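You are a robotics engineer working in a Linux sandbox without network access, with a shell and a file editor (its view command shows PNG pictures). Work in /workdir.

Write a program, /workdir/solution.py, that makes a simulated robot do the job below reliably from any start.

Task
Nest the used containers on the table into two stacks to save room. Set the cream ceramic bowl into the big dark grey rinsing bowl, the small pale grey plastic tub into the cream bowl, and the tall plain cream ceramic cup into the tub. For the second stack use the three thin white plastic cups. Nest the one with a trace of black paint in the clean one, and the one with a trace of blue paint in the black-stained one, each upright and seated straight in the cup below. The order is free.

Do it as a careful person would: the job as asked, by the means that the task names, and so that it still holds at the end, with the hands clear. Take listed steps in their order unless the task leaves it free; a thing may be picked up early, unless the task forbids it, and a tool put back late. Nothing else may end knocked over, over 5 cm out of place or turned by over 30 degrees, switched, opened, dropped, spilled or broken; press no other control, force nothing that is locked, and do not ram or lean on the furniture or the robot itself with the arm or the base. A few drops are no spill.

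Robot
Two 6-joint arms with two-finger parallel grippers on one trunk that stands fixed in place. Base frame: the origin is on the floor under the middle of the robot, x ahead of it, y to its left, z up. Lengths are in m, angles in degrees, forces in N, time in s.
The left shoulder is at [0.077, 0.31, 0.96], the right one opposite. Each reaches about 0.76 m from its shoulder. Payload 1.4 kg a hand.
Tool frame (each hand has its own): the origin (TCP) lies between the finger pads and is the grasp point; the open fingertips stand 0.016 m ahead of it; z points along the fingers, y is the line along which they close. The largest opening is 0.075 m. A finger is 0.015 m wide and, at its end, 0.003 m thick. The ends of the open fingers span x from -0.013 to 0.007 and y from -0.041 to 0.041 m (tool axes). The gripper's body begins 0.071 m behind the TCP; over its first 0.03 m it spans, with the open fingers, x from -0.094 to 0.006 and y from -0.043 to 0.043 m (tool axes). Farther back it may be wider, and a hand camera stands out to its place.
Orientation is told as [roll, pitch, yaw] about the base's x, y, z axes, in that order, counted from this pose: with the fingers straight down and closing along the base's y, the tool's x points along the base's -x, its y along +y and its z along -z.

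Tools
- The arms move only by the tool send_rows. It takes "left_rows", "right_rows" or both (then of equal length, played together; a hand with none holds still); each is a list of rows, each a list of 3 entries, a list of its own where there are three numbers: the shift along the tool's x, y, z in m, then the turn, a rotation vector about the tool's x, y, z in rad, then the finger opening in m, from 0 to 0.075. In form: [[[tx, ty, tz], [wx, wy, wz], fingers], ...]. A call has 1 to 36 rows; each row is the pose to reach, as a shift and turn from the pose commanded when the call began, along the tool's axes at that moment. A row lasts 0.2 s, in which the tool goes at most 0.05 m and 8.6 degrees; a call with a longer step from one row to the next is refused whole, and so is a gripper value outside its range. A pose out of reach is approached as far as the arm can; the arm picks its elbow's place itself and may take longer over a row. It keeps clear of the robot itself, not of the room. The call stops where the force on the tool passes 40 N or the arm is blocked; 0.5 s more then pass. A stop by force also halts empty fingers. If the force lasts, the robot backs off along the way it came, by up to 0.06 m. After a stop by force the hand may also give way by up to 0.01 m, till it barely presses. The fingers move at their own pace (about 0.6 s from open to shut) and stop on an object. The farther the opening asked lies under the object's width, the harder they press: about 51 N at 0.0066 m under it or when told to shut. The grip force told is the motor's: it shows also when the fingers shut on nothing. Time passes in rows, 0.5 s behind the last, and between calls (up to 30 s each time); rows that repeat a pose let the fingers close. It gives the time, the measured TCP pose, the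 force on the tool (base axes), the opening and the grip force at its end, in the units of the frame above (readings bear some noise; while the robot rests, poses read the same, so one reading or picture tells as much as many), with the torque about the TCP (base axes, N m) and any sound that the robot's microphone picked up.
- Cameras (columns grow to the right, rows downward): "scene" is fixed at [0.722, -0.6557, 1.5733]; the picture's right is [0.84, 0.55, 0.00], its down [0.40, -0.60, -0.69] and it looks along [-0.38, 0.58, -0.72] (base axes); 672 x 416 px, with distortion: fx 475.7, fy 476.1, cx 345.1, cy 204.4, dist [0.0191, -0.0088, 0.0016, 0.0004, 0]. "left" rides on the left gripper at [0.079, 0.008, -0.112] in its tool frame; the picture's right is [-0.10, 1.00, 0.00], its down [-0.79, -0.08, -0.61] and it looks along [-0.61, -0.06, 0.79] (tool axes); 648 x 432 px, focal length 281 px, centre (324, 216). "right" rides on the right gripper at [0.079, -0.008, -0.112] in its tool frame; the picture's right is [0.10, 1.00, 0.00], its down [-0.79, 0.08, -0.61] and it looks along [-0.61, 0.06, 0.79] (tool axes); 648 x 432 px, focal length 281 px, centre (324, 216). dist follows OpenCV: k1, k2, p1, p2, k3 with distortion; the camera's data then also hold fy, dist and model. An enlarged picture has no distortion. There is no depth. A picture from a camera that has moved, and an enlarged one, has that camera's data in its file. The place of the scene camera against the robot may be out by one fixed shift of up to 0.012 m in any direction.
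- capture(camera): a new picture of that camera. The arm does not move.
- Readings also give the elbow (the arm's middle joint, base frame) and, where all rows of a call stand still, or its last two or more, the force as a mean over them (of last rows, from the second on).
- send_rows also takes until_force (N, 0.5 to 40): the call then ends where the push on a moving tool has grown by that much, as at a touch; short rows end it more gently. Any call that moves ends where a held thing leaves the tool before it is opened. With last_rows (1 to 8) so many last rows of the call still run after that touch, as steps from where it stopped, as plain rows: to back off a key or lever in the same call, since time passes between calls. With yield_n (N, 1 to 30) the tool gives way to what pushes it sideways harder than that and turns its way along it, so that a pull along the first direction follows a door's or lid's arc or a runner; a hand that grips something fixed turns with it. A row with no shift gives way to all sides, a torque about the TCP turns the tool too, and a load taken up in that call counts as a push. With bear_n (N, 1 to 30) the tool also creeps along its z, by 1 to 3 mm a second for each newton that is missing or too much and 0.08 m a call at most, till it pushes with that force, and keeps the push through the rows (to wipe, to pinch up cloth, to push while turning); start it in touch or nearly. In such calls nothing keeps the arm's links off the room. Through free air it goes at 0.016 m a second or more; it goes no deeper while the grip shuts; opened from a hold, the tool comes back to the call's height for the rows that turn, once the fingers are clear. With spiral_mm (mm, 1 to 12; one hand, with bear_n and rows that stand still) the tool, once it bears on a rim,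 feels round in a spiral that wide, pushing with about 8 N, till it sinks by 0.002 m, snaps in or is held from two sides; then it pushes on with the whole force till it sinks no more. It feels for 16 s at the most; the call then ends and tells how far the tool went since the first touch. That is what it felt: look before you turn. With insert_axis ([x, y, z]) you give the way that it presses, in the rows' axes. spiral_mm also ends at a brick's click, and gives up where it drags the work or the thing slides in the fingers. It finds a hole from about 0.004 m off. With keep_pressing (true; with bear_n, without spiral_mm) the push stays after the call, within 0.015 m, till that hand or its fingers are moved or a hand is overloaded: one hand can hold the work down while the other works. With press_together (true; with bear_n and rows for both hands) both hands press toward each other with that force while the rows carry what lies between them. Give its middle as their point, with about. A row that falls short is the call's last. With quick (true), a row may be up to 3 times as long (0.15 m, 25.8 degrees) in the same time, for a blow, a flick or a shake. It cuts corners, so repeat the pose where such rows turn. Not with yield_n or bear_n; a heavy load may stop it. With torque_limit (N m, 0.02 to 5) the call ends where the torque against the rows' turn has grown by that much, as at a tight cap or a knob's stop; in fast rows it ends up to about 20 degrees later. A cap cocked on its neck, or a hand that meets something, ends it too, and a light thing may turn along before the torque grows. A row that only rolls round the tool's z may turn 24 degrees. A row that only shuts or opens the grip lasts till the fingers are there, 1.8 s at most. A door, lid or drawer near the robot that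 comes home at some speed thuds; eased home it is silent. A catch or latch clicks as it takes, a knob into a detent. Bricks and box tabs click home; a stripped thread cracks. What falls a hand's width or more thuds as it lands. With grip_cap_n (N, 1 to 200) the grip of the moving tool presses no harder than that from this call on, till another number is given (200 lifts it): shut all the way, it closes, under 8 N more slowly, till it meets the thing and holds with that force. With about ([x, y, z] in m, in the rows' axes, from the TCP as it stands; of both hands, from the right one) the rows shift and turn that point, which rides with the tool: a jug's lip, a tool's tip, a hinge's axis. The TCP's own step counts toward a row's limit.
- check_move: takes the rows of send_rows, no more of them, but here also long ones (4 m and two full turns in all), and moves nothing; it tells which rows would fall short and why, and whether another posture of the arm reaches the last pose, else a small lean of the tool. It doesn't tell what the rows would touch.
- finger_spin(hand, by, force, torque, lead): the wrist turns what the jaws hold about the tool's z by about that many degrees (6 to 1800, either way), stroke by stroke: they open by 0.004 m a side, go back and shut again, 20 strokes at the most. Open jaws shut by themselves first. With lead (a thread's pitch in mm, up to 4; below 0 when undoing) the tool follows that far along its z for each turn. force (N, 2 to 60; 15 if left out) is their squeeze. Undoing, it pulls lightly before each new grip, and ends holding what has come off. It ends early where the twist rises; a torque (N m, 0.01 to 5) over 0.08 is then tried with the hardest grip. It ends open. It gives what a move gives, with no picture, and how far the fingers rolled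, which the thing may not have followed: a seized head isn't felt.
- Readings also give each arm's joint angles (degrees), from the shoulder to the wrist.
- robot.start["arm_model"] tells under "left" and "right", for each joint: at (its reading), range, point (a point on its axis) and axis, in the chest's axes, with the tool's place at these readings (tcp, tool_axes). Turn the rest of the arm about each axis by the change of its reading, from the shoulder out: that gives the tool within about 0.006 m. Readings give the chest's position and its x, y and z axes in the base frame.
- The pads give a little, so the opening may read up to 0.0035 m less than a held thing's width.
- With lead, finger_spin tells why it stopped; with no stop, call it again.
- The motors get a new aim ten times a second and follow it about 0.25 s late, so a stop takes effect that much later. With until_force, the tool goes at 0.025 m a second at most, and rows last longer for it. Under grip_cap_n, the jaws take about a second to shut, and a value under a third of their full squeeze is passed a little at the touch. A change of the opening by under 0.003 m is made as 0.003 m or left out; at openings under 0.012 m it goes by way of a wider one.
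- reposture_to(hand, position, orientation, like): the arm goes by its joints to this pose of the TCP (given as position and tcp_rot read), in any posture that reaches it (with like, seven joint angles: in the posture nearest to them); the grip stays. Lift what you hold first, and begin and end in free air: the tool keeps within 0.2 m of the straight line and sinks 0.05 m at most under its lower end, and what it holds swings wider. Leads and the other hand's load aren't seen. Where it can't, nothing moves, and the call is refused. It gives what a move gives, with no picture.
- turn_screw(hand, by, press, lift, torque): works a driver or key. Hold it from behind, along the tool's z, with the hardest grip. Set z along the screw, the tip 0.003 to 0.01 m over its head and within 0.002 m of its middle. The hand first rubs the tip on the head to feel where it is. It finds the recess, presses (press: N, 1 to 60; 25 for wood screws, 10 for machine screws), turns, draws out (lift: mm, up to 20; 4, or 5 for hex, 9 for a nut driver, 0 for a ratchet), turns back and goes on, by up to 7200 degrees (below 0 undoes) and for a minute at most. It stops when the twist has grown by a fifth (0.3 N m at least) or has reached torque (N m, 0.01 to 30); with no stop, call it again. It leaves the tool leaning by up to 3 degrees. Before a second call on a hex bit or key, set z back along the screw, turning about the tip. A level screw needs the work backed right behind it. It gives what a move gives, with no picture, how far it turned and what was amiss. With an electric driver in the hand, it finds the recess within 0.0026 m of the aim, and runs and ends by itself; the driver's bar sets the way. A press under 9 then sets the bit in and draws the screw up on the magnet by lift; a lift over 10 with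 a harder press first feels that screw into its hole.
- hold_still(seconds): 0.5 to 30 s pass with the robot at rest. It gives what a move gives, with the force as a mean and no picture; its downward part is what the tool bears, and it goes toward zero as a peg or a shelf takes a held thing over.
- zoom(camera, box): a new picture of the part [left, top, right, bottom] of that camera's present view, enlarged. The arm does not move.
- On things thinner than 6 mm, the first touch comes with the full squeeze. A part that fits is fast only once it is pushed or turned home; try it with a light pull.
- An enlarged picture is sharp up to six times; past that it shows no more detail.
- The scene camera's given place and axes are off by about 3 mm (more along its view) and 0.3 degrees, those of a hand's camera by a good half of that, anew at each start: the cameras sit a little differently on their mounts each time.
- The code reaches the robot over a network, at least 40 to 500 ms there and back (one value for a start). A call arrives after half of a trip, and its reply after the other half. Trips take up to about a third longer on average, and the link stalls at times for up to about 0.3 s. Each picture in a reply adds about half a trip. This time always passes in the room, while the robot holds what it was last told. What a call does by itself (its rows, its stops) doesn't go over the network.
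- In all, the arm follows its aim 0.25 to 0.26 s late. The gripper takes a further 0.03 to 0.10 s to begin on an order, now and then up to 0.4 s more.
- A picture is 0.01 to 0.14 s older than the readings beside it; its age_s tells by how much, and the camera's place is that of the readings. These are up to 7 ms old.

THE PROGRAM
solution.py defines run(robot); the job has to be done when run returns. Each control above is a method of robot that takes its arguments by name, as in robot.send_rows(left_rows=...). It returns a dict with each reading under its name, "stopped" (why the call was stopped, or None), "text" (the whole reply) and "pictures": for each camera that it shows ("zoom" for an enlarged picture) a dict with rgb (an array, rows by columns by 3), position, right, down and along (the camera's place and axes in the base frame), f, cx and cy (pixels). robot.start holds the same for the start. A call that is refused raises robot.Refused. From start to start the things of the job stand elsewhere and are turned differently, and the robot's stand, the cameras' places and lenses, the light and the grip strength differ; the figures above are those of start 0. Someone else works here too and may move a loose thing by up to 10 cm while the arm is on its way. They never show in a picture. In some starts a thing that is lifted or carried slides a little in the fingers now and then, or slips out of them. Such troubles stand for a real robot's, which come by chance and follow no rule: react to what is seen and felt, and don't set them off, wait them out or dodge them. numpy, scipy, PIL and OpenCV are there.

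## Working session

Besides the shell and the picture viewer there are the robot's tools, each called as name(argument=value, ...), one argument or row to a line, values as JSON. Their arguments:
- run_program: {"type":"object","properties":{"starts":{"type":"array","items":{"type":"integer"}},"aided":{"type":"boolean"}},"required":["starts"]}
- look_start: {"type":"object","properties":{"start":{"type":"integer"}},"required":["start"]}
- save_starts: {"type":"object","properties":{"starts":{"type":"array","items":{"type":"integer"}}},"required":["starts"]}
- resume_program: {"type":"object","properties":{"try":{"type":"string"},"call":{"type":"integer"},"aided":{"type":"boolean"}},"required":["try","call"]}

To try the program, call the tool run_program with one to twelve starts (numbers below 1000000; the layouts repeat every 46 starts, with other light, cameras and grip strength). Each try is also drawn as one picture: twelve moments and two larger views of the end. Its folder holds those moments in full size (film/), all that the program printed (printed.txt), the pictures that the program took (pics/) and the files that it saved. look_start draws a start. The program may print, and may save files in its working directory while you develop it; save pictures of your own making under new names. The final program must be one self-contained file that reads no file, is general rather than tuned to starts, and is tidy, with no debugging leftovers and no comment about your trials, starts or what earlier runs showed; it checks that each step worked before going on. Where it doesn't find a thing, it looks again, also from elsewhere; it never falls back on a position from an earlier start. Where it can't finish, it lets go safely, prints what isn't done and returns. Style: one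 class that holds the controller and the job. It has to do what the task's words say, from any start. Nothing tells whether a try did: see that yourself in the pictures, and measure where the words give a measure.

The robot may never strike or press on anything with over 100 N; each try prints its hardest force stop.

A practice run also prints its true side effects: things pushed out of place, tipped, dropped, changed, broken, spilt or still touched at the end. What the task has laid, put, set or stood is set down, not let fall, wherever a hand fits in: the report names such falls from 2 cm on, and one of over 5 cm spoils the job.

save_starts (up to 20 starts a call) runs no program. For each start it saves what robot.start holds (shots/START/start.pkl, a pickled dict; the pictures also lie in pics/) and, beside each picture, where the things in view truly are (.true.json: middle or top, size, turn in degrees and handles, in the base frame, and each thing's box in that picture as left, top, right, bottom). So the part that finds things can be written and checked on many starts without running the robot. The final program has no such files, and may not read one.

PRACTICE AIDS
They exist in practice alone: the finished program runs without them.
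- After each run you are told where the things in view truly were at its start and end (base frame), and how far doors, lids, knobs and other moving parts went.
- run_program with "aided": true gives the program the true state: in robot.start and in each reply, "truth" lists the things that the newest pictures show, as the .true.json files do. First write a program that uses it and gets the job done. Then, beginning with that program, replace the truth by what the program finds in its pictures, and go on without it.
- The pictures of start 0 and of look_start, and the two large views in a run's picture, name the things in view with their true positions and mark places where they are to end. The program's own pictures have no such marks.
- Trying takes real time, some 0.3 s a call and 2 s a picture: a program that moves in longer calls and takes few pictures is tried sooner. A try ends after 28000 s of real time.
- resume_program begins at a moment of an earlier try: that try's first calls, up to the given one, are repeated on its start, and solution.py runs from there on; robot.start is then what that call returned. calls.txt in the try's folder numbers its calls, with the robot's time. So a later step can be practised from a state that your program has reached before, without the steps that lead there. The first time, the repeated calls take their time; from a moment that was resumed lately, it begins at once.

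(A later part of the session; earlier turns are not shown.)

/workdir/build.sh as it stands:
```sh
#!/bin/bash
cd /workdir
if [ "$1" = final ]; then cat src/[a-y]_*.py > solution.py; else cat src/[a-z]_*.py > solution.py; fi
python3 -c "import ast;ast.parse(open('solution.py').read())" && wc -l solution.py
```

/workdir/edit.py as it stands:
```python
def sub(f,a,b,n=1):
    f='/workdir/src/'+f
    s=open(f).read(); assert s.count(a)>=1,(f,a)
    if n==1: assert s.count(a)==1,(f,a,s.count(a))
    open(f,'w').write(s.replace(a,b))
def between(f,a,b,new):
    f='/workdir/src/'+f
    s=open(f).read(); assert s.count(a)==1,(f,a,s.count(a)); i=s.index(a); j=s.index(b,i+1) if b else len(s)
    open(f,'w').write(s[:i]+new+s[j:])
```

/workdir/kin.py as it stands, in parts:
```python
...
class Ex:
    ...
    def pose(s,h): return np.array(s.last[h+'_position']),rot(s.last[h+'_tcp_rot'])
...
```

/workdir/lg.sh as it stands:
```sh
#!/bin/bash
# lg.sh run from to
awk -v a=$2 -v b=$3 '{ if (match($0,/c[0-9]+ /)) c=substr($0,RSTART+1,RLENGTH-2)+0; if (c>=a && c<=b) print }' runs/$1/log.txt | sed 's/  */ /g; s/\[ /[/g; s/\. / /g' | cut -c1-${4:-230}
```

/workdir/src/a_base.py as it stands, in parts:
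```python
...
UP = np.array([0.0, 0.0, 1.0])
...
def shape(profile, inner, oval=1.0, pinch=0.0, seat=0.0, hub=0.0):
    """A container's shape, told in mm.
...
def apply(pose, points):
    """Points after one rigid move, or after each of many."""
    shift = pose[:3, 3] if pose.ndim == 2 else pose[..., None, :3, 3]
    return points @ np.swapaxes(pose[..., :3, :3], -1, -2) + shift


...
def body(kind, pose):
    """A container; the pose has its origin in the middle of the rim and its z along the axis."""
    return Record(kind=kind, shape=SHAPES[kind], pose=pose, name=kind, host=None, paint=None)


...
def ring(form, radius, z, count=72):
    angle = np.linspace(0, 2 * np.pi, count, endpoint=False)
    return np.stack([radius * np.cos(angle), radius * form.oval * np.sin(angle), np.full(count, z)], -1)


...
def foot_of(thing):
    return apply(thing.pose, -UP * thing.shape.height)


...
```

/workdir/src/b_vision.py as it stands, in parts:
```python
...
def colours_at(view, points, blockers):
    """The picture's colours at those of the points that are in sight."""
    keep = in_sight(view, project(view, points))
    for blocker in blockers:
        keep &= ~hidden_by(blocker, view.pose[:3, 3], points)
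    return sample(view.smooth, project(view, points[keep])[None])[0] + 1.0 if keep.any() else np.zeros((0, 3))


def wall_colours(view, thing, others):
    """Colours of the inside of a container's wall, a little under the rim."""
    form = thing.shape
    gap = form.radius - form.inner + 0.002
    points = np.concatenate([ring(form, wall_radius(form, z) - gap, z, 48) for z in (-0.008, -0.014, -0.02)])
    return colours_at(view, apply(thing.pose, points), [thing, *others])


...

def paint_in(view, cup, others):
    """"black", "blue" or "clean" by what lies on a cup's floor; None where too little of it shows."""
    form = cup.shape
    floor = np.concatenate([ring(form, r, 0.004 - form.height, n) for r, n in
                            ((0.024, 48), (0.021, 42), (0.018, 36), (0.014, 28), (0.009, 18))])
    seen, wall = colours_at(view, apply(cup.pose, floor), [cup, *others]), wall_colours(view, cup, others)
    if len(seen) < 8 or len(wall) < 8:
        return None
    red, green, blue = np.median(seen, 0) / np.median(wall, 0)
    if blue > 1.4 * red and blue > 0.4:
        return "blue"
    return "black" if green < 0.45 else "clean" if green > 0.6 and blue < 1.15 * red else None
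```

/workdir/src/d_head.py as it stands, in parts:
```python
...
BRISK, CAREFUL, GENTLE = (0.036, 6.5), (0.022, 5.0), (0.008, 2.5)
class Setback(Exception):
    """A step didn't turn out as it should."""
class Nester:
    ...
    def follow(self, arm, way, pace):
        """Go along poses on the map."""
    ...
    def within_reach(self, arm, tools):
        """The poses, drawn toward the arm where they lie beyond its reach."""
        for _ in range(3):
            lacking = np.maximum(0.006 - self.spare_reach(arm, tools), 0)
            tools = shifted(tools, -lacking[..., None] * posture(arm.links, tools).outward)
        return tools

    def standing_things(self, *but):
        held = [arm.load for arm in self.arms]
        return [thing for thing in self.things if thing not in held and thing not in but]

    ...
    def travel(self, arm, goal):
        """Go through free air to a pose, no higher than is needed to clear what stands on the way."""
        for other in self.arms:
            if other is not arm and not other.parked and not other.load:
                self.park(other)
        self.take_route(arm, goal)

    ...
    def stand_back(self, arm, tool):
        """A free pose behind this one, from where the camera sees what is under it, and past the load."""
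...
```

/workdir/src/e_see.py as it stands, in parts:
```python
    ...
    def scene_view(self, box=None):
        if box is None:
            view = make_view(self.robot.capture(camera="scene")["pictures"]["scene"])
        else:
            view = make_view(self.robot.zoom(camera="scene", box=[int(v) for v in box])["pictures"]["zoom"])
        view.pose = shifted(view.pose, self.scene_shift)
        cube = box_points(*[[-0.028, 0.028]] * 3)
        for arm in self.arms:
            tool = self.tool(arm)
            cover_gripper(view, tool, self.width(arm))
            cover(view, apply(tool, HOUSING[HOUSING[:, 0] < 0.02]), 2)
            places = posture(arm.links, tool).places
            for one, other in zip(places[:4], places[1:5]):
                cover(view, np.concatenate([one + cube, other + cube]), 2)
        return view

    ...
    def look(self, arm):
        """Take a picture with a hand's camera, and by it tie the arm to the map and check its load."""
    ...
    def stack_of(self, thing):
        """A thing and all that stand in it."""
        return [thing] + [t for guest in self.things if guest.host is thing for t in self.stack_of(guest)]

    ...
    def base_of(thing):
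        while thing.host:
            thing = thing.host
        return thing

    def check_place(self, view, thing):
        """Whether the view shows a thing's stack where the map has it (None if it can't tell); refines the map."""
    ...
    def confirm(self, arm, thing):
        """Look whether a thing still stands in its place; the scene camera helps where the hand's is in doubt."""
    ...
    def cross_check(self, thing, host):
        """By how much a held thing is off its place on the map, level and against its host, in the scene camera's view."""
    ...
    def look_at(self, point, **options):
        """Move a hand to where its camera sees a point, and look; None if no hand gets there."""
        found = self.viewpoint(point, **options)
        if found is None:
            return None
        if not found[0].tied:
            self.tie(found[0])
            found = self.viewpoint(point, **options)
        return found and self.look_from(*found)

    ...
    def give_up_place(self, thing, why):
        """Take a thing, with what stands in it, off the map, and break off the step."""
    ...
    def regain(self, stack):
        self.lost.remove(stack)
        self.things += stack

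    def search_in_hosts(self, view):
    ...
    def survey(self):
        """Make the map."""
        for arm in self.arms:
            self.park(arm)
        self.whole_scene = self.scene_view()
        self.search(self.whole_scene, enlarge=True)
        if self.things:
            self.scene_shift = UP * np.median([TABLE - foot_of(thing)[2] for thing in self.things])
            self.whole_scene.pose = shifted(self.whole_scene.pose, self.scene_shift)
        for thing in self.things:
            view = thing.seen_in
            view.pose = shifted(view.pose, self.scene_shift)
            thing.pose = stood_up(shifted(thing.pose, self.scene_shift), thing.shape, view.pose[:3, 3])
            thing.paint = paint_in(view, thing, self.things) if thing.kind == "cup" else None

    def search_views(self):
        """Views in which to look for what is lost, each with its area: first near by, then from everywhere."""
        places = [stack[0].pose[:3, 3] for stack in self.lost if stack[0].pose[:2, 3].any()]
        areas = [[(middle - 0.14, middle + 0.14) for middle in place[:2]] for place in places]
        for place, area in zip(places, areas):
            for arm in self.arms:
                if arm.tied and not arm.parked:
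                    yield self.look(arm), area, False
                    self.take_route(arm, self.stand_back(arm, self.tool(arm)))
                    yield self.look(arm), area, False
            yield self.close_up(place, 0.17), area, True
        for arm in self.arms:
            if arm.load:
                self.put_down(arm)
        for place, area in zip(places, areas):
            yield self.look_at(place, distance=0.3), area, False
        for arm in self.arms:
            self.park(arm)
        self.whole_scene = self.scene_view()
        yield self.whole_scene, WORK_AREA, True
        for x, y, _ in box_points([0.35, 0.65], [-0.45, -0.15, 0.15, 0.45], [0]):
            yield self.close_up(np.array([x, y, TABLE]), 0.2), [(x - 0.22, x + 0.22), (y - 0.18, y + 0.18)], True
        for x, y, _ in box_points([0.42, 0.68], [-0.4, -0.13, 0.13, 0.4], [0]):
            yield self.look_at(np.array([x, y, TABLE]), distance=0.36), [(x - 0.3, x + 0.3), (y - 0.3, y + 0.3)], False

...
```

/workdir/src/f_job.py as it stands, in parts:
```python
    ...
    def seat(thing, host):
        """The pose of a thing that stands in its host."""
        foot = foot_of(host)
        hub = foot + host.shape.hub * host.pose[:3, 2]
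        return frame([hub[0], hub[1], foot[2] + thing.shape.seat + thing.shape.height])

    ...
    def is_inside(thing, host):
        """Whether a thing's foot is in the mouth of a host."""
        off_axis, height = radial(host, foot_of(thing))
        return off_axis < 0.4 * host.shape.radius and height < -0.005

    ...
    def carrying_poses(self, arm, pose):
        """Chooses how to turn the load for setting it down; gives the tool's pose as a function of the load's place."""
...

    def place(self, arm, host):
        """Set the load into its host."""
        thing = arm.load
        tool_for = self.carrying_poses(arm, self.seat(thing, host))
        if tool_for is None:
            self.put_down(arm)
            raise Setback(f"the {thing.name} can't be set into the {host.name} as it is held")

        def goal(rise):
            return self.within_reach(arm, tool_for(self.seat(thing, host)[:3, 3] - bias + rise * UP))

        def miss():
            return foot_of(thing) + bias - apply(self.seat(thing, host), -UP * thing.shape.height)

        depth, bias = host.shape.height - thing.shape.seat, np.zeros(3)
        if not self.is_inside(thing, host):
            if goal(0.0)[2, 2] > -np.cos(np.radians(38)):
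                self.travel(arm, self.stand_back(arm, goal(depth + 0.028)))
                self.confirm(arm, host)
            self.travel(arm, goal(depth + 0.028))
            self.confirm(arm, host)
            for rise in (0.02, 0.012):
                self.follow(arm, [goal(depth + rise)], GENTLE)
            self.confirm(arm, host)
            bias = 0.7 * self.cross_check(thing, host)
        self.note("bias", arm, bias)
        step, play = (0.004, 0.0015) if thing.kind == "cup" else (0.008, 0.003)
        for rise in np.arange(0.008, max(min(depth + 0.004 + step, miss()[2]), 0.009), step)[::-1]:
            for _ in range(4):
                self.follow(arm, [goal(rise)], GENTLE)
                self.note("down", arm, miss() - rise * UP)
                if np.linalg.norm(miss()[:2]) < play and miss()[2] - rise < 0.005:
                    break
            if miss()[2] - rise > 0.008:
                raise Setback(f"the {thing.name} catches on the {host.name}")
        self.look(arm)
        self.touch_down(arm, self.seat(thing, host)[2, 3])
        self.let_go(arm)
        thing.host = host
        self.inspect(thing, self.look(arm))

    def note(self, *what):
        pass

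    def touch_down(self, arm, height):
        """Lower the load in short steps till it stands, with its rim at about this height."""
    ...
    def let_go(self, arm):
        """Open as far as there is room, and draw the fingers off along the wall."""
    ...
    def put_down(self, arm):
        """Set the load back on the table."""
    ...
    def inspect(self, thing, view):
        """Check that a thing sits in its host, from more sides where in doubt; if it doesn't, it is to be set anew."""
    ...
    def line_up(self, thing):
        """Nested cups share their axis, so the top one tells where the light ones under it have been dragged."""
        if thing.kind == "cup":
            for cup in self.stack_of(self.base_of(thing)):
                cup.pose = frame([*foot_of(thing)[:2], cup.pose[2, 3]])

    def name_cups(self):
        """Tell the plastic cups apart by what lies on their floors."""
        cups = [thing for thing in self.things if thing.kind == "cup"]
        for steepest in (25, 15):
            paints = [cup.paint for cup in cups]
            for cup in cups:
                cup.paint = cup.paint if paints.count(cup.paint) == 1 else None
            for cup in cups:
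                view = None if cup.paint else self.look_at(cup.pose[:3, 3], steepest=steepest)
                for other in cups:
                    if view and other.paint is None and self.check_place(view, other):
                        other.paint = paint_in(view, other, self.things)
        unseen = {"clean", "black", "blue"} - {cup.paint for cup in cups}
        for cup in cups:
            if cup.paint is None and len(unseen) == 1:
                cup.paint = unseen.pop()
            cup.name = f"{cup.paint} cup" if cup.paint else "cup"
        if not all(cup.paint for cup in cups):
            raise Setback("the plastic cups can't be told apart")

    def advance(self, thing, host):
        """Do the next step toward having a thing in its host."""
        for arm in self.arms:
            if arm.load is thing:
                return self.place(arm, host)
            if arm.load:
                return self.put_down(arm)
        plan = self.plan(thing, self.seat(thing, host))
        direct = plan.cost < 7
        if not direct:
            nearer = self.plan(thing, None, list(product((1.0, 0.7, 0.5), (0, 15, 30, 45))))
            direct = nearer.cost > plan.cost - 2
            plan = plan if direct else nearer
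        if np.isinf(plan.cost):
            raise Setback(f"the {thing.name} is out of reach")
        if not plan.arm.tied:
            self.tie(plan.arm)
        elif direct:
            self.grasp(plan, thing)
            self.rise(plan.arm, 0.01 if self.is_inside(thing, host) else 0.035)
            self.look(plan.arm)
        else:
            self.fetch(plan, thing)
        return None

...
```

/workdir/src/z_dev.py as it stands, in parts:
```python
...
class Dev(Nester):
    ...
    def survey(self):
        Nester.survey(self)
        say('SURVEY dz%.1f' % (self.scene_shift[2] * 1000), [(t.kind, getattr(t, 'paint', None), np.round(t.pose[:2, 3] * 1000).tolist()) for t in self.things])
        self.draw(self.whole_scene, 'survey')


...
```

```bash
cd /workdir && python3 - <<'EOF'
from edit import *
between('b_vision.py','def paint_in(view, cup, others):',None,'''def floor_marks(view, cup, others):
    """The shares of a cup's floor that a view shows as plain, as black and as blue."""
    form = cup.shape
    floor = np.concatenate([ring(form, r, 0.004 - form.height, int(2000 * r)) for r in np.arange(0.004, 0.023, 0.003)])
    seen, wall = colours_at(view, apply(cup.pose, floor), [cup, *others]), wall_colours(view, cup, others)
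    if len(wall) < 8:
        return np.zeros(3)
    red, green, blue = (seen / np.median(wall, 0)).T
    is_blue = (blue > 1.4 * red) & (blue > 0.25)
    return np.sum([(green > 0.6) & (blue < 1.15 * red), (green < 0.4) & ~is_blue, is_blue], 1) / len(floor)


def paint_of(cup):
    """What lies in a cup, by all views of it so far.  Wet paint may glare like a plain floor, so stains count first."""
    plain, black, blue = cup.marks
    if max(black, blue) > 0.1:
        return "black" if black > blue else "blue"
    return "clean" if plain > 0.4 and black + blue < 0.03 else None
''')
sub('a_base.py','host=None, paint=None)','host=None, marks=np.zeros(3))')
sub('e_see.py','''            thing.paint = paint_in(view, thing, self.things) if thing.kind == "cup" else None
''','''            if thing.kind == "cup":
                thing.marks = floor_marks(view, thing, self.things)
''')
sub('e_see.py','''        self.lost.remove(stack)
        self.things += stack
''','''        """Put a stack back on the map.  A cup could be any of the three, so it has to be named anew."""
        self.lost.remove(stack)
        self.things += stack
        if len(stack) == 1:
            stack[0].name, stack[0].marks = stack[0].kind, np.zeros(3)
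''')
between('f_job.py','''        cups = [thing for thing in self.things if thing.kind == "cup"]''','''    def advance''','''        cups = [thing for thing in self.things if thing.kind == "cup"]
        for (steepest, around), cup in product(((25, 0), (15, 0), (25, 35), (25, -35)), cups):
            paints = [paint_of(other) for other in cups]
            if paints.count("black") == paints.count("blue") == 1:
                break
            in_doubt = paint_of(cup) in (None, "clean") or paints.count(paint_of(cup)) > 1
            if in_doubt and cup in self.standing_things() and self.stack_of(cup) == [cup]:
                view = self.look_at(cup.pose[:3, 3], steepest=steepest, around=around)
                for other in cups:
                    seen = view and other in self.standing_things() and self.check_place(view, other)
                    if seen:
                        other.marks = other.marks + floor_marks(view, other, self.things)
                    elif seen is False and other is cup:
                        self.give_up_place(self.base_of(cup), "is no longer where it was")
        paints = [paint_of(cup) for cup in cups]
        unseen = {"clean", "black", "blue"} - set(paints)
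        for cup, paint in zip(cups, paints):
            paint = next(iter(unseen)) if paint is None and len(unseen) == 1 else paint
            cup.name = f"{paint} cup" if paint and paints.count(paint) < 2 else "cup"
        if any(cup.name == "cup" for cup in cups):
            raise Setback("the plastic cups can't be told apart")

''')
between('f_job.py','''    def place(self, arm, host):''','''    def note(self, *what):''','''    def place(self, arm, host):
        """Set the load into its host."""
        thing = arm.load
        tool_for = self.carrying_poses(arm, self.seat(thing, host))
        if tool_for is None:
            self.put_down(arm)
            raise Setback(f"the {thing.name} can't be set into the {host.name} as it is held")
        depth, bias = host.shape.height - thing.shape.seat, np.zeros(3)
        step, play = (0.004, 0.0012) if thing.kind == "cup" else (0.008, 0.003)

        def goal(rise):
            return self.within_reach(arm, tool_for(self.seat(thing, host)[:3, 3] - bias + rise * UP))

        def miss(rise):
            return foot_of(thing) + bias - apply(self.seat(thing, host), (rise - thing.shape.height) * UP)

        def is_at(rise):
            return np.linalg.norm(miss(rise)[:2]) < play and abs(miss(rise)[2]) < 0.003

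        def go_to(rise, tries):
            """Gives the sum of the misses, which is how far the arm has been strained."""
            strained = np.zeros(3)
            for _ in range(tries):
                self.follow(arm, [goal(rise)], GENTLE)
                self.note("down", arm, np.r_[miss(rise), rise])
                strained += miss(rise)
                if is_at(rise):
                    break
            return strained

        def hover():
            for _ in range(4):
                go_to(depth + 0.006, 3)
                self.confirm(arm, host)
                if is_at(depth + 0.006):
                    break

        def sinks(patience):
            strained = np.zeros(3)
            for rise in np.arange(0.008, max(miss(0.0)[2] - step / 2, 0.009), step)[::-1]:
                strained += go_to(rise, 2)
                if np.linalg.norm(strained) > patience and miss(rise)[2] > 0.002:
                    return False
            return True

        if not self.is_inside(thing, host):
            if goal(0.0)[2, 2] > -np.cos(np.radians(38)):
                self.travel(arm, self.stand_back(arm, goal(depth + 0.028)))
                self.confirm(arm, host)
            self.travel(arm, goal(depth + 0.028))
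            self.confirm(arm, host)
            go_to(depth + 0.018, 2)
            bias = 0.7 * self.cross_check(thing, host)
            self.note("bias", arm, bias)
            hover()
        for patience in (0.016, 0.022, 0.03):
            if sinks(patience):
                break
            self.note("caught", arm, miss(0.0))
            hover()
        else:
            raise Setback(f"the {thing.name} catches on the {host.name}")
        self.look(arm)
        self.touch_down(arm, self.seat(thing, host)[2, 3])
        self.let_go(arm)
        thing.host = host
        self.inspect(thing, self.look(arm))

''')
sub('z_dev.py',"getattr(t, 'paint', None)","np.round(t.marks, 2).tolist() if t.kind == 'cup' else ''")
EOF
grep -n "paint_in\|\.paint" src/*.py
```

```text
(no output)
```

```bash
cd /workdir && python3 - <<'EOF'
from edit import *
sub('f_job.py','''            go_to(depth + 0.018, 2)
''','''            go_to(depth + 0.014, 2)
            self.confirm(arm, host)
''')
sub('e_see.py','''        for arm in self.arms:
            if arm.load:
                self.put_down(arm)
        for place, area in zip(places, areas):
            yield self.look_at''','''        for place, area in zip(places, areas):
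            yield self.look_at''')
sub('e_see.py','''        """Move a hand to where its camera sees a point, and look; None if no hand gets there."""
''','''        """Move an empty hand to where its camera sees a point, and look; None if no hand gets there."""
        for arm in self.arms:
            if arm.load:
                self.put_down(arm)
''')
EOF
./build.sh
```

```text
1727 solution.py
```

run_program(
  starts=[53,16,52,54,60],
  aided=true,
)

```text
start 53: the program ran to its end; ended at 334 s after 238 calls; force stops 0; side effects: none; picture: runs/020_start53/film.png
truly, at the start (base frame, m): blank bowl middle [0.396, 0.242, 0.778], turned -28.0 degrees; grey rinsing bowl middle [0.408, -0.073, 0.782], turned -105.0 degrees; shard tub middle [0.58, 0.1, 0.78], turned -90.0 degrees; blank cup middle [0.79, -0.234, 0.795], turned -85.0 degrees; black paint cup middle [0.362, -0.402, 0.778], turned -5.0 degrees; mixing cup middle [0.542, -0.268, 0.778], turned 18.0 degrees; blue paint cup middle [0.495, -0.44, 0.778], turned 175.0 degrees
truly, at the end (base frame, m): blank bowl middle [0.407, -0.076, 0.786], turned -77.0 degrees; grey rinsing bowl middle [0.407, -0.073, 0.782], turned -105.0 degrees; shard tub middle [0.409, -0.074, 0.804], turned -140.0 degrees; blank cup middle [0.408, -0.074, 0.823], turned -68.0 degrees; black paint cup middle [0.544, -0.269, 0.809], turned 18.0 degrees; mixing cup middle [0.544, -0.269, 0.778], turned 18.0 degrees; blue paint cup middle [0.544, -0.269, 0.841], turned -166.0 degrees
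truly, parts that move: kitchen scale tare button slides from 0 (shut) to 2 (open) mm: -0 at the start, -0 to -0 on the way, -0 at the end; lilac turntable turns from 0 (shut) to 360 (open) degrees: -0 at the start, -0 to -0 on the way, -0 at the end
END [('black', 0.0), ('bowl', 1.1), ('mug', 4.3), ('tub', 1.3), ('blue', 0.0)] truth [('bowl', 2), ('tub', 4), ('mug', 4), ('black', 1), ('blue', 1)]
END t333 calls 238 cpu 38

start 16: the program ran to its end; ended at 315 s after 252 calls; force stops 0; side effects: none; picture: runs/020_start16/film.png
truly, at the start (base frame, m): blank bowl middle [0.474, 0.343, 0.778], turned 1.0 degrees; grey rinsing bowl middle [0.487, 0.036, 0.782], turned 3.0 degrees; shard tub middle [0.58, 0.2, 0.78], turned -90.0 degrees; blank cup middle [0.645, -0.165, 0.795], turned -155.0 degrees; black paint cup middle [0.426, -0.313, 0.778], turned 127.0 degrees; mixing cup middle [0.523, -0.176, 0.778], turned 153.0 degrees; blue paint cup middle [0.554, -0.281, 0.778], turned -46.0 degrees
truly, at the end (base frame, m): blank bowl middle [0.489, 0.037, 0.789], turned -55.0 degrees; grey rinsing bowl middle [0.488, 0.037, 0.782], turned 3.0 degrees; shard tub middle [0.488, 0.037, 0.806], turned -109.0 degrees; blank cup middle [0.488, 0.037, 0.825], turned -129.0 degrees; black paint cup middle [0.525, -0.177, 0.809], turned 137.0 degrees; mixing cup middle [0.525, -0.177, 0.778], turned 154.0 degrees; blue paint cup middle [0.525, -0.177, 0.842], turned -31.0 degrees; blank tile middle [0.45, -0.65, 0.754], turned -90.0 degrees
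truly, parts that move: lilac turntable turns from 0 (shut) to 360 (open) degrees: -0 at the start, -0 to -0 on the way, -0 at the end; kitchen scale tare button slides from 0 (shut) to 2 (open) mm: -0 at the start, -0 to -0 on the way, -0 at the end
  regain c28 ['mug'] [ 642. -154.  838.] lean 0
END [('blue', 0.0), ('black', 0.0), ('bowl', 1.7), ('tub', 1.7), ('mug', 1.4)] truth [('bowl', 2), ('tub', 1), ('mug', 1)]
END t314 calls 252 cpu 43

start 52: the program ran to its end; ended at 395 s after 256 calls; force stops 0; side effects: none; picture: runs/020_start52/film.png
truly, at the start (base frame, m): blank bowl middle [0.674, 0.286, 0.778], turned -28.0 degrees; grey rinsing bowl middle [0.549, 0.109, 0.782], turned -63.0 degrees; shard tub middle [0.764, 0.156, 0.78], turned -135.0 degrees; blank cup middle [0.641, -0.271, 0.795], turned 37.0 degrees; black paint cup middle [0.315, -0.049, 0.778], turned 81.0 degrees; mixing cup middle [0.475, -0.105, 0.778], turned -8.0 degrees; blue paint cup middle [0.31, -0.193, 0.778], turned 30.0 degrees; leopard spotted pot middle [0.396, -0.449, 0.845], turned -135.0 degrees
truly, at the end (base frame, m): blank bowl middle [0.549, 0.112, 0.787], turned -60.0 degrees; grey rinsing bowl middle [0.55, 0.11, 0.782], turned -63.0 degrees; shard tub middle [0.549, 0.111, 0.804], turned -126.0 degrees; blank cup middle [0.549, 0.112, 0.823], turned 66.0 degrees; black paint cup middle [0.476, -0.106, 0.809], turned 59.0 degrees; mixing cup middle [0.476, -0.106, 0.778], turned -10.0 degrees; blue paint cup middle [0.476, -0.106, 0.841], turned 26.0 degrees; foam dabber middle [0.275, -0.622, 0.756], turned -29.0 degrees; blank tile middle [-0.021, -0.445, 0.754], turned -135.0 degrees; water jug middle [0.163, -0.841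, 0.822], turned -125.0 degrees; paint bottle middle [0.29, -0.788, 0.824], turned -145.0 degrees; leopard spotted pot middle [0.396, -0.449, 0.845], turned -135.0 degrees; blank plate middle [0.0, -0.792, 0.76], turned -135.0 degrees; lilac turntable middle [0.378, -0.454, 0.782], turned to -0.0 degrees (shut 0.0, open 360.0); banding wheel middle [0.378, -0.454, 0.761], turned -135.0 degrees; small test tile middle [0.442, -0.669, 0.752], turned -117.0 degrees
truly, parts that move: lilac turntable turns from 0 (shut) to 360 (open) degrees: -0 at the start, -0 to -0 on the way, -0 at the end; kitchen scale tare button slides from 0 (shut) to 2 (open) mm: -0 at the start, -0 to -0 on the way, -0 at the end
END [('mug', 1.0), ('blue', 0.0), ('black', 0.0), ('bowl', 0.8), ('tub', 0.5)] truth [('bowl', 1), ('tub', 1), ('mug', 1)]
END t394 calls 256 cpu 43

start 54: the program ran to its end; ended at 431 s after 268 calls; force stops 0; side effects: none; picture: runs/020_start54/film.png
truly, at the start (base frame, m): blank bowl middle [0.7, 0.373, 0.778], turned 4.0 degrees; grey rinsing bowl middle [0.552, 0.103, 0.782], turned 128.0 degrees; shard tub middle [0.764, 0.156, 0.78], turned -135.0 degrees; blank cup middle [0.65, -0.131, 0.795], turned 54.0 degrees; black paint cup middle [0.368, 0.064, 0.778], turned 76.0 degrees; mixing cup middle [0.392, -0.069, 0.778], turned 173.0 degrees; blue paint cup middle [0.269, -0.163, 0.778], turned 19.0 degrees; blank tile middle [0.071, -0.354, 0.754], turned -135.0 degrees; leopard spotted pot middle [0.396, -0.449, 0.845], turned -135.0 degrees
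truly, at the end (base frame, m): blank bowl middle [0.559, 0.103, 0.789], turned -33.0 degrees; grey rinsing bowl middle [0.557, 0.106, 0.782], turned 128.0 degrees; shard tub middle [0.56, 0.103, 0.806], turned -164.0 degrees; blank cup middle [0.56, 0.104, 0.825], turned 88.0 degrees; black paint cup middle [0.395, -0.064, 0.809], turned 61.0 degrees; mixing cup middle [0.395, -0.064, 0.778], turned 172.0 degrees; blue paint cup middle [0.395, -0.064, 0.841], turned 8.0 degrees; lid middle [0.29, -0.788, 0.893], turned -145.0 degrees; foam dabber middle [0.275, -0.622, 0.756], turned -29.0 degrees; water jug middle [0.163, -0.841, 0.822], turned -125.0 degrees; paint bottle middle [0.29, -0.788, 0.824], turned -145.0 degrees; blank tile middle [0.071, -0.354, 0.754], turned -135.0 degrees; leopard spotted pot middle [0.396, -0.449, 0.845], turned -135.0 degrees; blank plate middle [0.0, -0.792, 0.76], turned -135.0 degrees; lilac turntable middle [0.378, -0.454, 0.782], turned to -0.0 degrees (shut 0.0, open 360.0); banding wheel middle [0.378, -0.454, 0.761], turned -135.0 degrees
truly, parts that move: lilac turntable turns from 0 (shut) to 360 (open) degrees: -0 at the start, -0 to -0 on the way, -0 at the end; kitchen scale tare button slides from 0 (shut) to 2 (open) mm: -0 at the start, -0 to -0 on the way, -0 at the end
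END [('tub', 1.1), ('bowl', 0.6), ('mug', 2.3), ('black', 0.0), ('blue', 0.0)] truth [('bowl', 1), ('tub', 2), ('mug', 2)]
END t429 calls 268 cpu 47

start 60: the program ran to its end; ended at 344 s after 275 calls; force stops 0; side effects: none; picture: runs/020_start60/film.png
truly, at the start (base frame, m): blank bowl middle [0.439, 0.343, 0.778], turned 51.0 degrees; grey rinsing bowl middle [0.504, 0.055, 0.782], turned 105.0 degrees; shard tub middle [0.63, 0.25, 0.78], turned -90.0 degrees; blank cup middle [0.704, -0.024, 0.795], turned -173.0 degrees; black paint cup middle [0.434, -0.166, 0.778], turned -104.0 degrees; mixing cup middle [0.623, -0.136, 0.778], turned -9.0 degrees; blue paint cup middle [0.571, -0.249, 0.778], turned 81.0 degrees
truly, at the end (base frame, m): blank bowl middle [0.505, 0.055, 0.789], turned 21.0 degrees; grey rinsing bowl middle [0.505, 0.055, 0.782], turned 105.0 degrees; shard tub middle [0.506, 0.054, 0.806], turned -112.0 degrees; blank cup middle [0.505, 0.055, 0.825], turned -163.0 degrees; black paint cup middle [0.616, -0.139, 0.81], turned -125.0 degrees; mixing cup middle [0.616, -0.139, 0.778], turned -7.0 degrees; blue paint cup middle [0.616, -0.139, 0.841], turned 75.0 degrees
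truly, parts that move: lilac turntable turns from 0 (shut) to 360 (open) degrees: -0 at the start, -0 to -0 on the way, -0 at the end; kitchen scale tare button slides from 0 (shut) to 2 (open) mm: -0 at the start, -0 to -0 on the way, -0 at the end
END [('blue', 0.0), ('mug', 2.9), ('black', 0.0), ('bowl', 1.7), ('tub', 3.9)] truth [('tub', 3), ('mug', 3)]
END t343 calls 275 cpu 42
```

```bash
cd /workdir && grep -c caught runs/020_*/log.txt; grep -h "caught" runs/020_*/log.txt; grep -h "REL" runs/020_*/log.txt | sort; ./lg.sh 020_start60 205 275 200
```

```text
runs/020_start16/log.txt:1
runs/020_start52/log.txt:1
runs/020_start53/log.txt:0
runs/020_start54/log.txt:0
runs/020_start60/log.txt:1
        c62 caught [ 2.3 -2.1 53.5] F [-2.  1. -1.]
        c153 caught [ 1.   1.4 42.1] F [-2. -2. -2.]
        c191 caught [ 6.9  0.9 18.1] F [4. 1. 2.]
   REL black cup truth [ 1. -1.]
   REL black cup truth [-1.  0.]
   REL black cup truth [-1.  0.]
   REL black cup truth [0. 0.]
   REL black cup truth [1. 0.]
   REL blue cup truth [ 0. -1.]
   REL blue cup truth [-1.  0.]
   REL blue cup truth [0. 0.]
   REL blue cup truth [0. 2.]
   REL blue cup truth [1. 1.]
   REL bowl truth [ 4. -2.]
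   REL bowl truth [-3. -3.]
   REL bowl truth [0. 0.]
   REL bowl truth [0. 2.]
   REL bowl truth [0. 2.]
   REL mug truth [ 2. -1.]
   REL mug truth [-1.  0.]
   REL mug truth [-1.  1.]
   REL mug truth [0. 1.]
   REL mug truth [1. 1.]
   REL tub truth [-1.  0.]
   REL tub truth [-2. -1.]
   REL tub truth [-3.  1.]
   REL tub truth [0. 0.]
   REL tub truth [0. 1.]
   REL tub truth [132. 109.]
   REL tub truth [165.  97.]
 c205 down [-0.8 -1.7 3.2 29.7] F [-12 -3 -1.]
 c206 down [1.5 0.6 2.2 29.7] F [-9 -3 -1.]
c207 t268 r hover:1333 sup0.65/258 d[0.5 -1.8 0.4] [-0.1 -0.1 -0.1] w4.0 g57 F[-9 -3 -1.] | grip0.71/118 [0 -0 0.1] [0.4 -0 1.1] lean0.5 z0.8136 black@[612 -145.] z0.812 t1 y-124
 place clean cup True 0.66/123 [-0.2 -0.1 -0.1]
 c208 down [2.5 0.1 3.3 28 ] F [-1 -1 1.]
 c209 down [-2.4 -1 -4.4 28 ] F [-10 -2 -0.]
 c210 down [-0.2 0.3 0.7 24 ] F [-1 -1 1.]
 c211 down [0 0.5 0.5 20 ] F [1 1 2.]
 c212 down [-0.3 0.1 -0.2 16 ] F [-7 -2 -1.]
 c213 down [0.7 0 2.4 12 ] F [-0 0 2.]
 c214 down [0.4 -0.5 -0.7 8 ] F [7 3 2.]
c215 t276 r place:1363 sup0.66/278 d[-0.5 1.7 0.2] [-0.2 0.2 0.2] w4.0 g57 F[7 3 2.] | grip0.69/90 [0.3 -0.3 -0.9] [0.2 0.4 -0.4] lean0.5 z0.7889 clean@[610 -142.] z0.751 t0 y-6 black@[609 -142.] z0.7
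 REL black cup truth [-1 0.]
 c216 touch [1.1 5.9] F [2 1 2.]
 c217 touch [1.6 4.3] F [-1 0 1.]
 c218 touch [2 2.3] F [1 -0 2.]
 c219 touch [0.2 2.1] F [2 1 3.]
c223 t285 r place:1367 sup0.62/368 d[-1 -0 0.4] [-0.1 -0.1 -0.2] w30.1 g0 F[6 1 -2.] clean@[613 -141.] z0.751 t0 y-6 black@[613 -141.] z0.783 t0 y-124
 c223 seat [2.2 1.2 32.9 0.1 70 ] F [-0 1 1.]
PLAN blue cup True ('right', 30, -1, (1.0, 0), 0.38)
c225 t288 r grasp:1262 sup0.71/447 d[0.4 -0.5 1.4] [0.5 -0.3 0.7] w32.9 g0 F[9 1 -0.] 
 place blue cup True 0.73/173 [-0.4 -0 0.4]
c228 t291 r grasp:1265 sup0.66/447 d[0.1 -1 0.7] [0.2 -0.1 -0.1] w32.9 g0 F[-8 -0 1.] 
 place blue cup True 0.68/168 [-0.1 -0.2 0.1]
c231 t294 r grasp:1269 sup0.67/429 d[-0 -0.2 -0.1] [-0 0.1 0 ] w32.9 g0 F[1 -0 1.] 
 place blue cup True 0.66/147 [-0.3 -0.1 0.1]
 c231 grasp [0.3 -0.2 1 ] F [1 -0 1.]
c235 t299 r advance:1509 sup0.69/279 d[-1.2 -0.1 -1.6] [0.2 0.3 -0 ] w4.0 g57 F[9 0 -3.] | grip0.70/116 [-2.6 -0.7 0.7] [-1.4 0.7 2.7] lean3.1 z0.7870 blue@[573 -250.] z0.787 t2 y78
c239 t306 r place:1350 sup0.63/185 d[1.3 0.9 1.2] [0.2 -0.3 -0.3] w4.0 g57 F[1 1 1.] | grip0.64/116 [0.5 -0.6 -0.6] [0.4 0 -1.1] lean0.8 z0.8631 blue@[611 -141.] z0.863 t1 y74
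 place black cup True 0.62/184 [-0.1 0 -0.1]
 c240 down [-1 -0.8 -5 37.7] F [6 1 1.]
 c241 down [-0.9 0.2 -5.9 37.7] F [5 2 -0.]
c242 t309 r place:1352 sup0.59/191 d[-0.6 1.5 -0.5] [0 0 -0.1] w4.0 g57 F[5 2 -0.] | grip0.70/116 [0.2 -0.1 -0.5] [-0.3 0.1 -0.3] lean0.2 z0.8459 blue@[611 -138.] z0.845 t0 y74
 place black cup True 0.59/185 [0.2 -0.2 -0.3]
 c243 bias [-0.2 1.1 -0 ] F [5 2 -0.]
 c244 down [-1.1 2.5 3.8 29.7] F [-1 -0 -1.]
 c245 down [1.9 -0.3 4.7 29.7] F [2 0 0.]
 c246 down [0.9 -0.2 -0.9 29.7] F [-7 -2 -1.]
c247 t313 r hover:1333 sup0.57/189 d[0.4 -0.7 0.7] [0.1 0 0 ] w4.0 g57 F[-7 -2 -1.] | grip0.70/117 [-0.2 0.2 0.5] [0.2 0.2 0.8] lean0.4 z0.8430 blue@[614 -142.] z0.843 t1 y74
 place black cup True 0.59/185 [0 0.2 -0.3]
 c248 down [1.4 0.3 0.2 29.7] F [5 1 0.]
 c249 down [1.2 -0.7 -0.5 29.7] F [3 1 0.]
 c250 down [-2.6 -1.3 -5.1 29.7] F [7 2 -0.]
c251 t316 r hover:1333 sup0.58/191 d[-0.4 -0.9 -0.6] [0.1 0.1 -0 ] w4.0 g57 F[7 2 -0.] | grip0.69/117 [0 -0.1 -0.1] [0.1 0.1 0.8] lean0.8 z0.8379 blue@[611 -144.] z0.838 t0 y74
 place black cup True 0.60/187 [0 0.2 -0.1]
 c252 down [-2.1 -0.2 -0.2 29.7] F [0 0 -1.]
 c253 down [-1.2 0.2 0.1 29.7] F [0 -1 -2.]
c254 t319 r hover:1333 sup0.60/189 d[0.3 0.3 0.1] [-0 0 -0.] w4.0 g57 F[0 -1 -2.] | grip0.72/116 [0 0 0.] [-0.1 -0.2 -0.9] lean0.4 z0.8438 blue@[612 -141.] z0.843 t1 y74
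 place black cup True 0.61/184 [-0.2 -0.1 0.1]
 c255 down [2.8 1 6.8 24 ] F [7 1 1.]
 c256 down [1.2 0.3 -0.5 24 ] F [10 3 1.]
 c257 down [0.2 -0.3 4.2 20 ] F [-3 -1 -1.]
 c258 down [1.5 0.1 0.5 20 ] F [3 0 2.]
 c259 down [0.2 1.1 1.6 16 ] F [3 1 2.]
 c260 down [-1.1 0.3 -1.4 12 ] F [2 2 2.]
 c261 down [-0.2 -0.1 1.8 8 ] F [-1 0 1.]
c262 t327 r place:1363 sup0.57/195 d[0 1.8 0.2] [0.2 -0.1 -0.1] w4.0 g57 F[-1 0 1.] | grip0.72/93 [0.6 -0.6 -1 ] [-0.3 0.2 -0.1] lean0.6 z0.8244 clean@[612 -141.] z0.751 t0 y-6 blue@[612 -139.] z0.824
 REL blue cup truth [0 2.]
 c263 touch [-0.2 10.5] F [1 0 0.]
 c264 touch [2.1 8.4] F [-1 1 1.]
 c265 touch [1.4 7 ] F [0 1 2.]
 c266 touch [3.4 3.5] F [1 1 1.]
 c267 touch [1.7 1.8] F [4 2 2.]
c271 t337 r place:1367 sup0.62/324 d[-4.8 -2.5 5.5] [-0.4 0.2 -0.4] w29.8 g0 F[0 -0 -2.] clean@[616 -139.] z0.751 t0 y-7 blue@[616 -139.] z0.814 t0 y75 black@[616 -139.] z0.783 t0 y-125
 c271 seat [1.1 -0.1 33.1 0.4 69.9] F [-1 1 -0.]
 place blue cup True 0.64/343 [2.2 1.3 -2.5]
 c274 seat [1.7 -1.6 34.5 0.5 89.7] F [0 0 0.]
 place mug True 0.54/458 [0.2 -1 -0.2]
 c275 seat [-0.3 0 7 2.9 86.1] F [0 0 0.]
END [('blue', 0.0), ('mug', 2.9), ('black', 0.0), ('bowl', 1.7), ('tub', 3.9)] truth [('tub', 3), ('mug', 3)]
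END t343 calls 275 cpu 42
```

```bash
cd /workdir && python3 - <<'EOF'
from edit import *
between('f_job.py','''        def is_at(rise):''','''        if not self.is_inside(thing, host):''','''        def is_level(rise):
            return abs(miss(rise)[2]) < 0.0035

        def go_to(rise, tries):
            """Gives the sum of the misses, which is how far the arm has been strained."""
            strained = np.zeros(3)
            for _ in range(tries):
                if is_level(rise) and np.linalg.norm(miss(rise)[:2]) < play:
                    break
                aim = miss(0.0)[2] if is_level(rise) else rise
                self.follow(arm, [goal(aim)], GENTLE)
                self.note("down", arm, np.r_[miss(rise), rise])
                strained += miss(aim)
            return strained

        def hover():
            for _ in range(4):
                go_to(depth + 0.008, 3)
                self.confirm(arm, host)
                if np.linalg.norm(miss(0.0)[:2]) < play and miss(depth)[2] > 0:
                    break

        def sinks(patience):
            strained = np.zeros(3)
            for rise in np.arange(0.008, depth + step, step)[::-1]:
                strained += go_to(min(rise, miss(0.0)[2]), 2)
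                if np.linalg.norm(strained) > patience and miss(rise)[2] > 0.002:
                    return False
            return True

''')
sub('f_job.py','step, play = (0.004, 0.0012) if thing.kind == "cup" else (0.008, 0.003)','step, play = (0.005, 0.0012) if thing.kind == "cup" else (0.009, 0.003)')
sub('f_job.py','go_to(depth + 0.014, 2)','go_to(depth + 0.015, 2)')
EOF
./build.sh
```

```text
1728 solution.py
```

run_program(
  starts=[46,47,48,49,50],
  aided=true,
)

```text
start 46: the program ran to its end; ended at 285 s after 218 calls; force stops 0; side effects: none; picture: runs/021_start46/film.png
truly, at the start (base frame, m): blank bowl middle [0.415, 0.238, 0.778], turned 136.0 degrees; grey rinsing bowl middle [0.399, 0.018, 0.782], turned -172.0 degrees; shard tub middle [0.58, 0.2, 0.78], turned -90.0 degrees; blank cup middle [0.722, -0.139, 0.795], turned 28.0 degrees; black paint cup middle [0.366, -0.374, 0.778], turned 39.0 degrees; mixing cup middle [0.384, -0.209, 0.778], turned -2.0 degrees; blue paint cup middle [0.506, -0.307, 0.778], turned 109.0 degrees
truly, at the end (base frame, m): blank bowl middle [0.401, 0.017, 0.787], turned 107.0 degrees; grey rinsing bowl middle [0.4, 0.017, 0.782], turned -173.0 degrees; shard tub middle [0.403, 0.018, 0.804], turned -120.0 degrees; blank cup middle [0.402, 0.017, 0.823], turned 54.0 degrees; black paint cup middle [0.388, -0.21, 0.809], turned 70.0 degrees; mixing cup middle [0.388, -0.21, 0.778], turned -3.0 degrees; blue paint cup middle [0.387, -0.21, 0.84], turned 122.0 degrees; blank tile middle [0.45, -0.65, 0.754], turned -90.0 degrees
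truly, parts that move: kitchen scale tare button slides from 0 (shut) to 2 (open) mm: -0 at the start, -0 to -0 on the way, -0 at the end; lilac turntable turns from 0 (shut) to 360 (open) degrees: -0 at the start, -0 to -0 on the way, -0 at the end
END [('blue', 0.0), ('mug', 3.8), ('black', 0.0), ('bowl', 0.9), ('tub', 1.7)] truth [('bowl', 1), ('tub', 4), ('mug', 4), ('black', 1), ('blue', 1)]
END t285 calls 218 cpu 37

start 47: the program ran to its end; ended at 301 s after 239 calls; force stops 0; side effects: none; picture: runs/021_start47/film.png
truly, at the start (base frame, m): blank bowl middle [0.388, 0.277, 0.778], turned 175.0 degrees; grey rinsing bowl middle [0.398, 0.077, 0.782], turned -90.0 degrees; shard tub middle [0.53, 0.25, 0.78], turned -90.0 degrees; blank cup middle [0.68, -0.031, 0.795], turned 58.0 degrees; black paint cup middle [0.379, -0.169, 0.778], turned -26.0 degrees; mixing cup middle [0.506, -0.126, 0.778], turned 59.0 degrees; blue paint cup middle [0.423, -0.317, 0.778], turned 79.0 degrees; kitchen scale tare button middle [0.618, 0.219, 0.769], slid to -0.0 (shut 0.0, open 0.002); wooden stirring stick middle [0.65, 0.16, 0.754], turned 0.0 degrees
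truly, at the end (base frame, m): blank bowl middle [0.399, 0.074, 0.786], turned 115.0 degrees; grey rinsing bowl middle [0.399, 0.076, 0.782], turned -90.0 degrees; shard tub middle [0.399, 0.077, 0.803], turned -121.0 degrees; blank cup middle [0.399, 0.077, 0.821], turned 120.0 degrees; black paint cup middle [0.507, -0.123, 0.81], turned -32.0 degrees; mixing cup middle [0.507, -0.123, 0.778], turned 60.0 degrees; blue paint cup middle [0.507, -0.123, 0.842], turned 102.0 degrees; blank tile middle [0.4, -0.6, 0.754], turned -90.0 degrees; blank tile middle [0.4, -0.73, 0.754], turned -90.0 degrees
truly, parts that move: kitchen scale tare button slides from 0 (shut) to 2 (open) mm: -0 at the start, -0 to -0 on the way, -0 at the end; lilac turntable turns from 0 (shut) to 360 (open) degrees: -0 at the start, -0 to -0 on the way, -0 at the end
Setback: the bowl slipped out of the fingers.
  at c38 t61
  regain c39 ['bowl'] [364. 323. 806.] lean 0
END [('tub', 0.7), ('mug', 1.2), ('black', 0.0), ('blue', 0.0), ('bowl', 2.9)] truth [('bowl', 3), ('tub', 1), ('mug', 1)]
END t300 calls 239 cpu 39

start 48: the program ran to its end; ended at 384 s after 258 calls; force stops 0; side effects: none; picture: runs/021_start48/film.png
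truly, at the start (base frame, m): blank bowl middle [0.413, 0.242, 0.778], turned 147.0 degrees; grey rinsing bowl middle [0.425, -0.087, 0.782], turned -16.0 degrees; shard tub middle [0.58, 0.15, 0.78], turned -90.0 degrees; blank cup middle [0.696, -0.097, 0.795], turned 172.0 degrees; black paint cup middle [0.469, -0.426, 0.778], turned 162.0 degrees; mixing cup middle [0.5, -0.305, 0.778], turned -148.0 degrees; blue paint cup middle [0.56, -0.453, 0.778], turned -95.0 degrees
truly, at the end (base frame, m): blank bowl middle [0.422, -0.085, 0.788], turned 92.0 degrees; grey rinsing bowl middle [0.425, -0.087, 0.782], turned -15.0 degrees; shard tub middle [0.424, -0.087, 0.805], turned -123.0 degrees; blank cup middle [0.424, -0.087, 0.824], turned 157.0 degrees; black paint cup middle [0.504, -0.304, 0.809], turned 170.0 degrees; mixing cup middle [0.504, -0.304, 0.778], turned -146.0 degrees; blue paint cup middle [0.504, -0.304, 0.841], turned -88.0 degrees; blank tile middle [0.45, -0.7, 0.754], turned -90.0 degrees
truly, parts that move: lilac turntable turns from 0 (shut) to 360 (open) degrees: -0 at the start, -0 to -0 on the way, -0 at the end; kitchen scale tare button slides from 0 (shut) to 2 (open) mm: -0 at the start, -0 to -0 on the way, -0 at the end
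Setback: the tub is no longer where it was.
  at c88 t126
  regain c91 ['tub'] [557.  91. 810.] lean 0
END [('black', 0.0), ('bowl', 3.1), ('mug', 0.8), ('blue', 0.0), ('tub', 1.8)] truth [('bowl', 3), ('tub', 1), ('mug', 1)]
END t383 calls 258 cpu 41

start 49: the program ran to its end; ended at 308 s after 232 calls; force stops 0; side effects: none; picture: runs/021_start49/film.png
truly, at the start (base frame, m): blank bowl middle [0.436, 0.278, 0.778], turned 178.0 degrees; grey rinsing bowl middle [0.487, -0.016, 0.782], turned -7.0 degrees; shard tub middle [0.58, 0.2, 0.78], turned -90.0 degrees; blank cup middle [0.706, -0.213, 0.795], turned -82.0 degrees; black paint cup middle [0.483, -0.295, 0.778], turned -83.0 degrees; mixing cup middle [0.567, -0.183, 0.778], turned 159.0 degrees; blue paint cup middle [0.575, -0.319, 0.778], turned -93.0 degrees
truly, at the end (base frame, m): blank bowl middle [0.487, -0.015, 0.787], turned 125.0 degrees; grey rinsing bowl middle [0.489, -0.016, 0.782], turned -6.0 degrees; shard tub middle [0.492, -0.018, 0.804], turned -110.0 degrees; blank cup middle [0.491, -0.017, 0.823], turned -70.0 degrees; black paint cup middle [0.569, -0.186, 0.809], turned -89.0 degrees; mixing cup middle [0.569, -0.186, 0.778], turned 161.0 degrees; blue paint cup middle [0.569, -0.186, 0.842], turned -51.0 degrees; blank tile middle [0.45, -0.65, 0.754], turned -90.0 degrees
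truly, parts that move: kitchen scale tare button slides from 0 (shut) to 2 (open) mm: -0 at the start, -0 to -0 on the way, -0 at the end; lilac turntable turns from 0 (shut) to 360 (open) degrees: -0 at the start, -0 to -0 on the way, -0 at the end
END [('blue', 0.0), ('mug', 4.5), ('black', 0.0), ('bowl', 5.9), ('tub', 4.7)] truth [('bowl', 4), ('tub', 4), ('mug', 4)]
END t307 calls 232 cpu 37

start 50: the program ran to its end; ended at 362 s after 232 calls; force stops 0; side effects: none; picture: runs/021_start50/film.png
truly, at the start (base frame, m): blank bowl middle [0.329, 0.244, 0.778], turned -79.0 degrees; grey rinsing bowl middle [0.378, -0.013, 0.782], turned 14.0 degrees; shard tub middle [0.53, 0.2, 0.78], turned -90.0 degrees; blank cup middle [0.671, -0.253, 0.795], turned -132.0 degrees; black paint cup middle [0.368, -0.18, 0.778], turned 48.0 degrees; mixing cup middle [0.506, -0.191, 0.778], turned -51.0 degrees; blue paint cup middle [0.477, -0.352, 0.778], turned 45.0 degrees; kitchen scale tare button middle [0.618, 0.169, 0.769], slid to -0.0 (shut 0.0, open 0.002); wooden stirring stick middle [0.65, 0.11, 0.754], turned 0.0 degrees
truly, at the end (base frame, m): blank bowl middle [0.385, -0.006, 0.787], turned -93.0 degrees; grey rinsing bowl middle [0.38, -0.007, 0.782], turned 13.0 degrees; shard tub middle [0.384, -0.006, 0.805], turned -123.0 degrees; blank cup middle [0.383, -0.006, 0.823], turned -109.0 degrees; black paint cup middle [0.507, -0.19, 0.809], turned 45.0 degrees; mixing cup middle [0.507, -0.19, 0.778], turned -53.0 degrees; blue paint cup middle [0.507, -0.19, 0.84], turned 73.0 degrees; blank tile middle [0.4, -0.65, 0.754], turned -90.0 degrees; blank tile middle [0.4, -0.78, 0.754], turned -90.0 degrees
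truly, parts that move: kitchen scale tare button slides from 0 (shut) to 2 (open) mm: -0 at the start, -0 to -0 on the way, -0 at the end; lilac turntable turns from 0 (shut) to 360 (open) degrees: -0 at the start, -0 to -0 on the way, -0 at the end
END [('mug', 3.3), ('bowl', 4.2), ('tub', 2.8), ('black', 0.0), ('blue', 0.0)] truth [('bowl', 3), ('tub', 3), ('mug', 3), ('black', 1), ('blue', 1)]
END t361 calls 232 cpu 36
```

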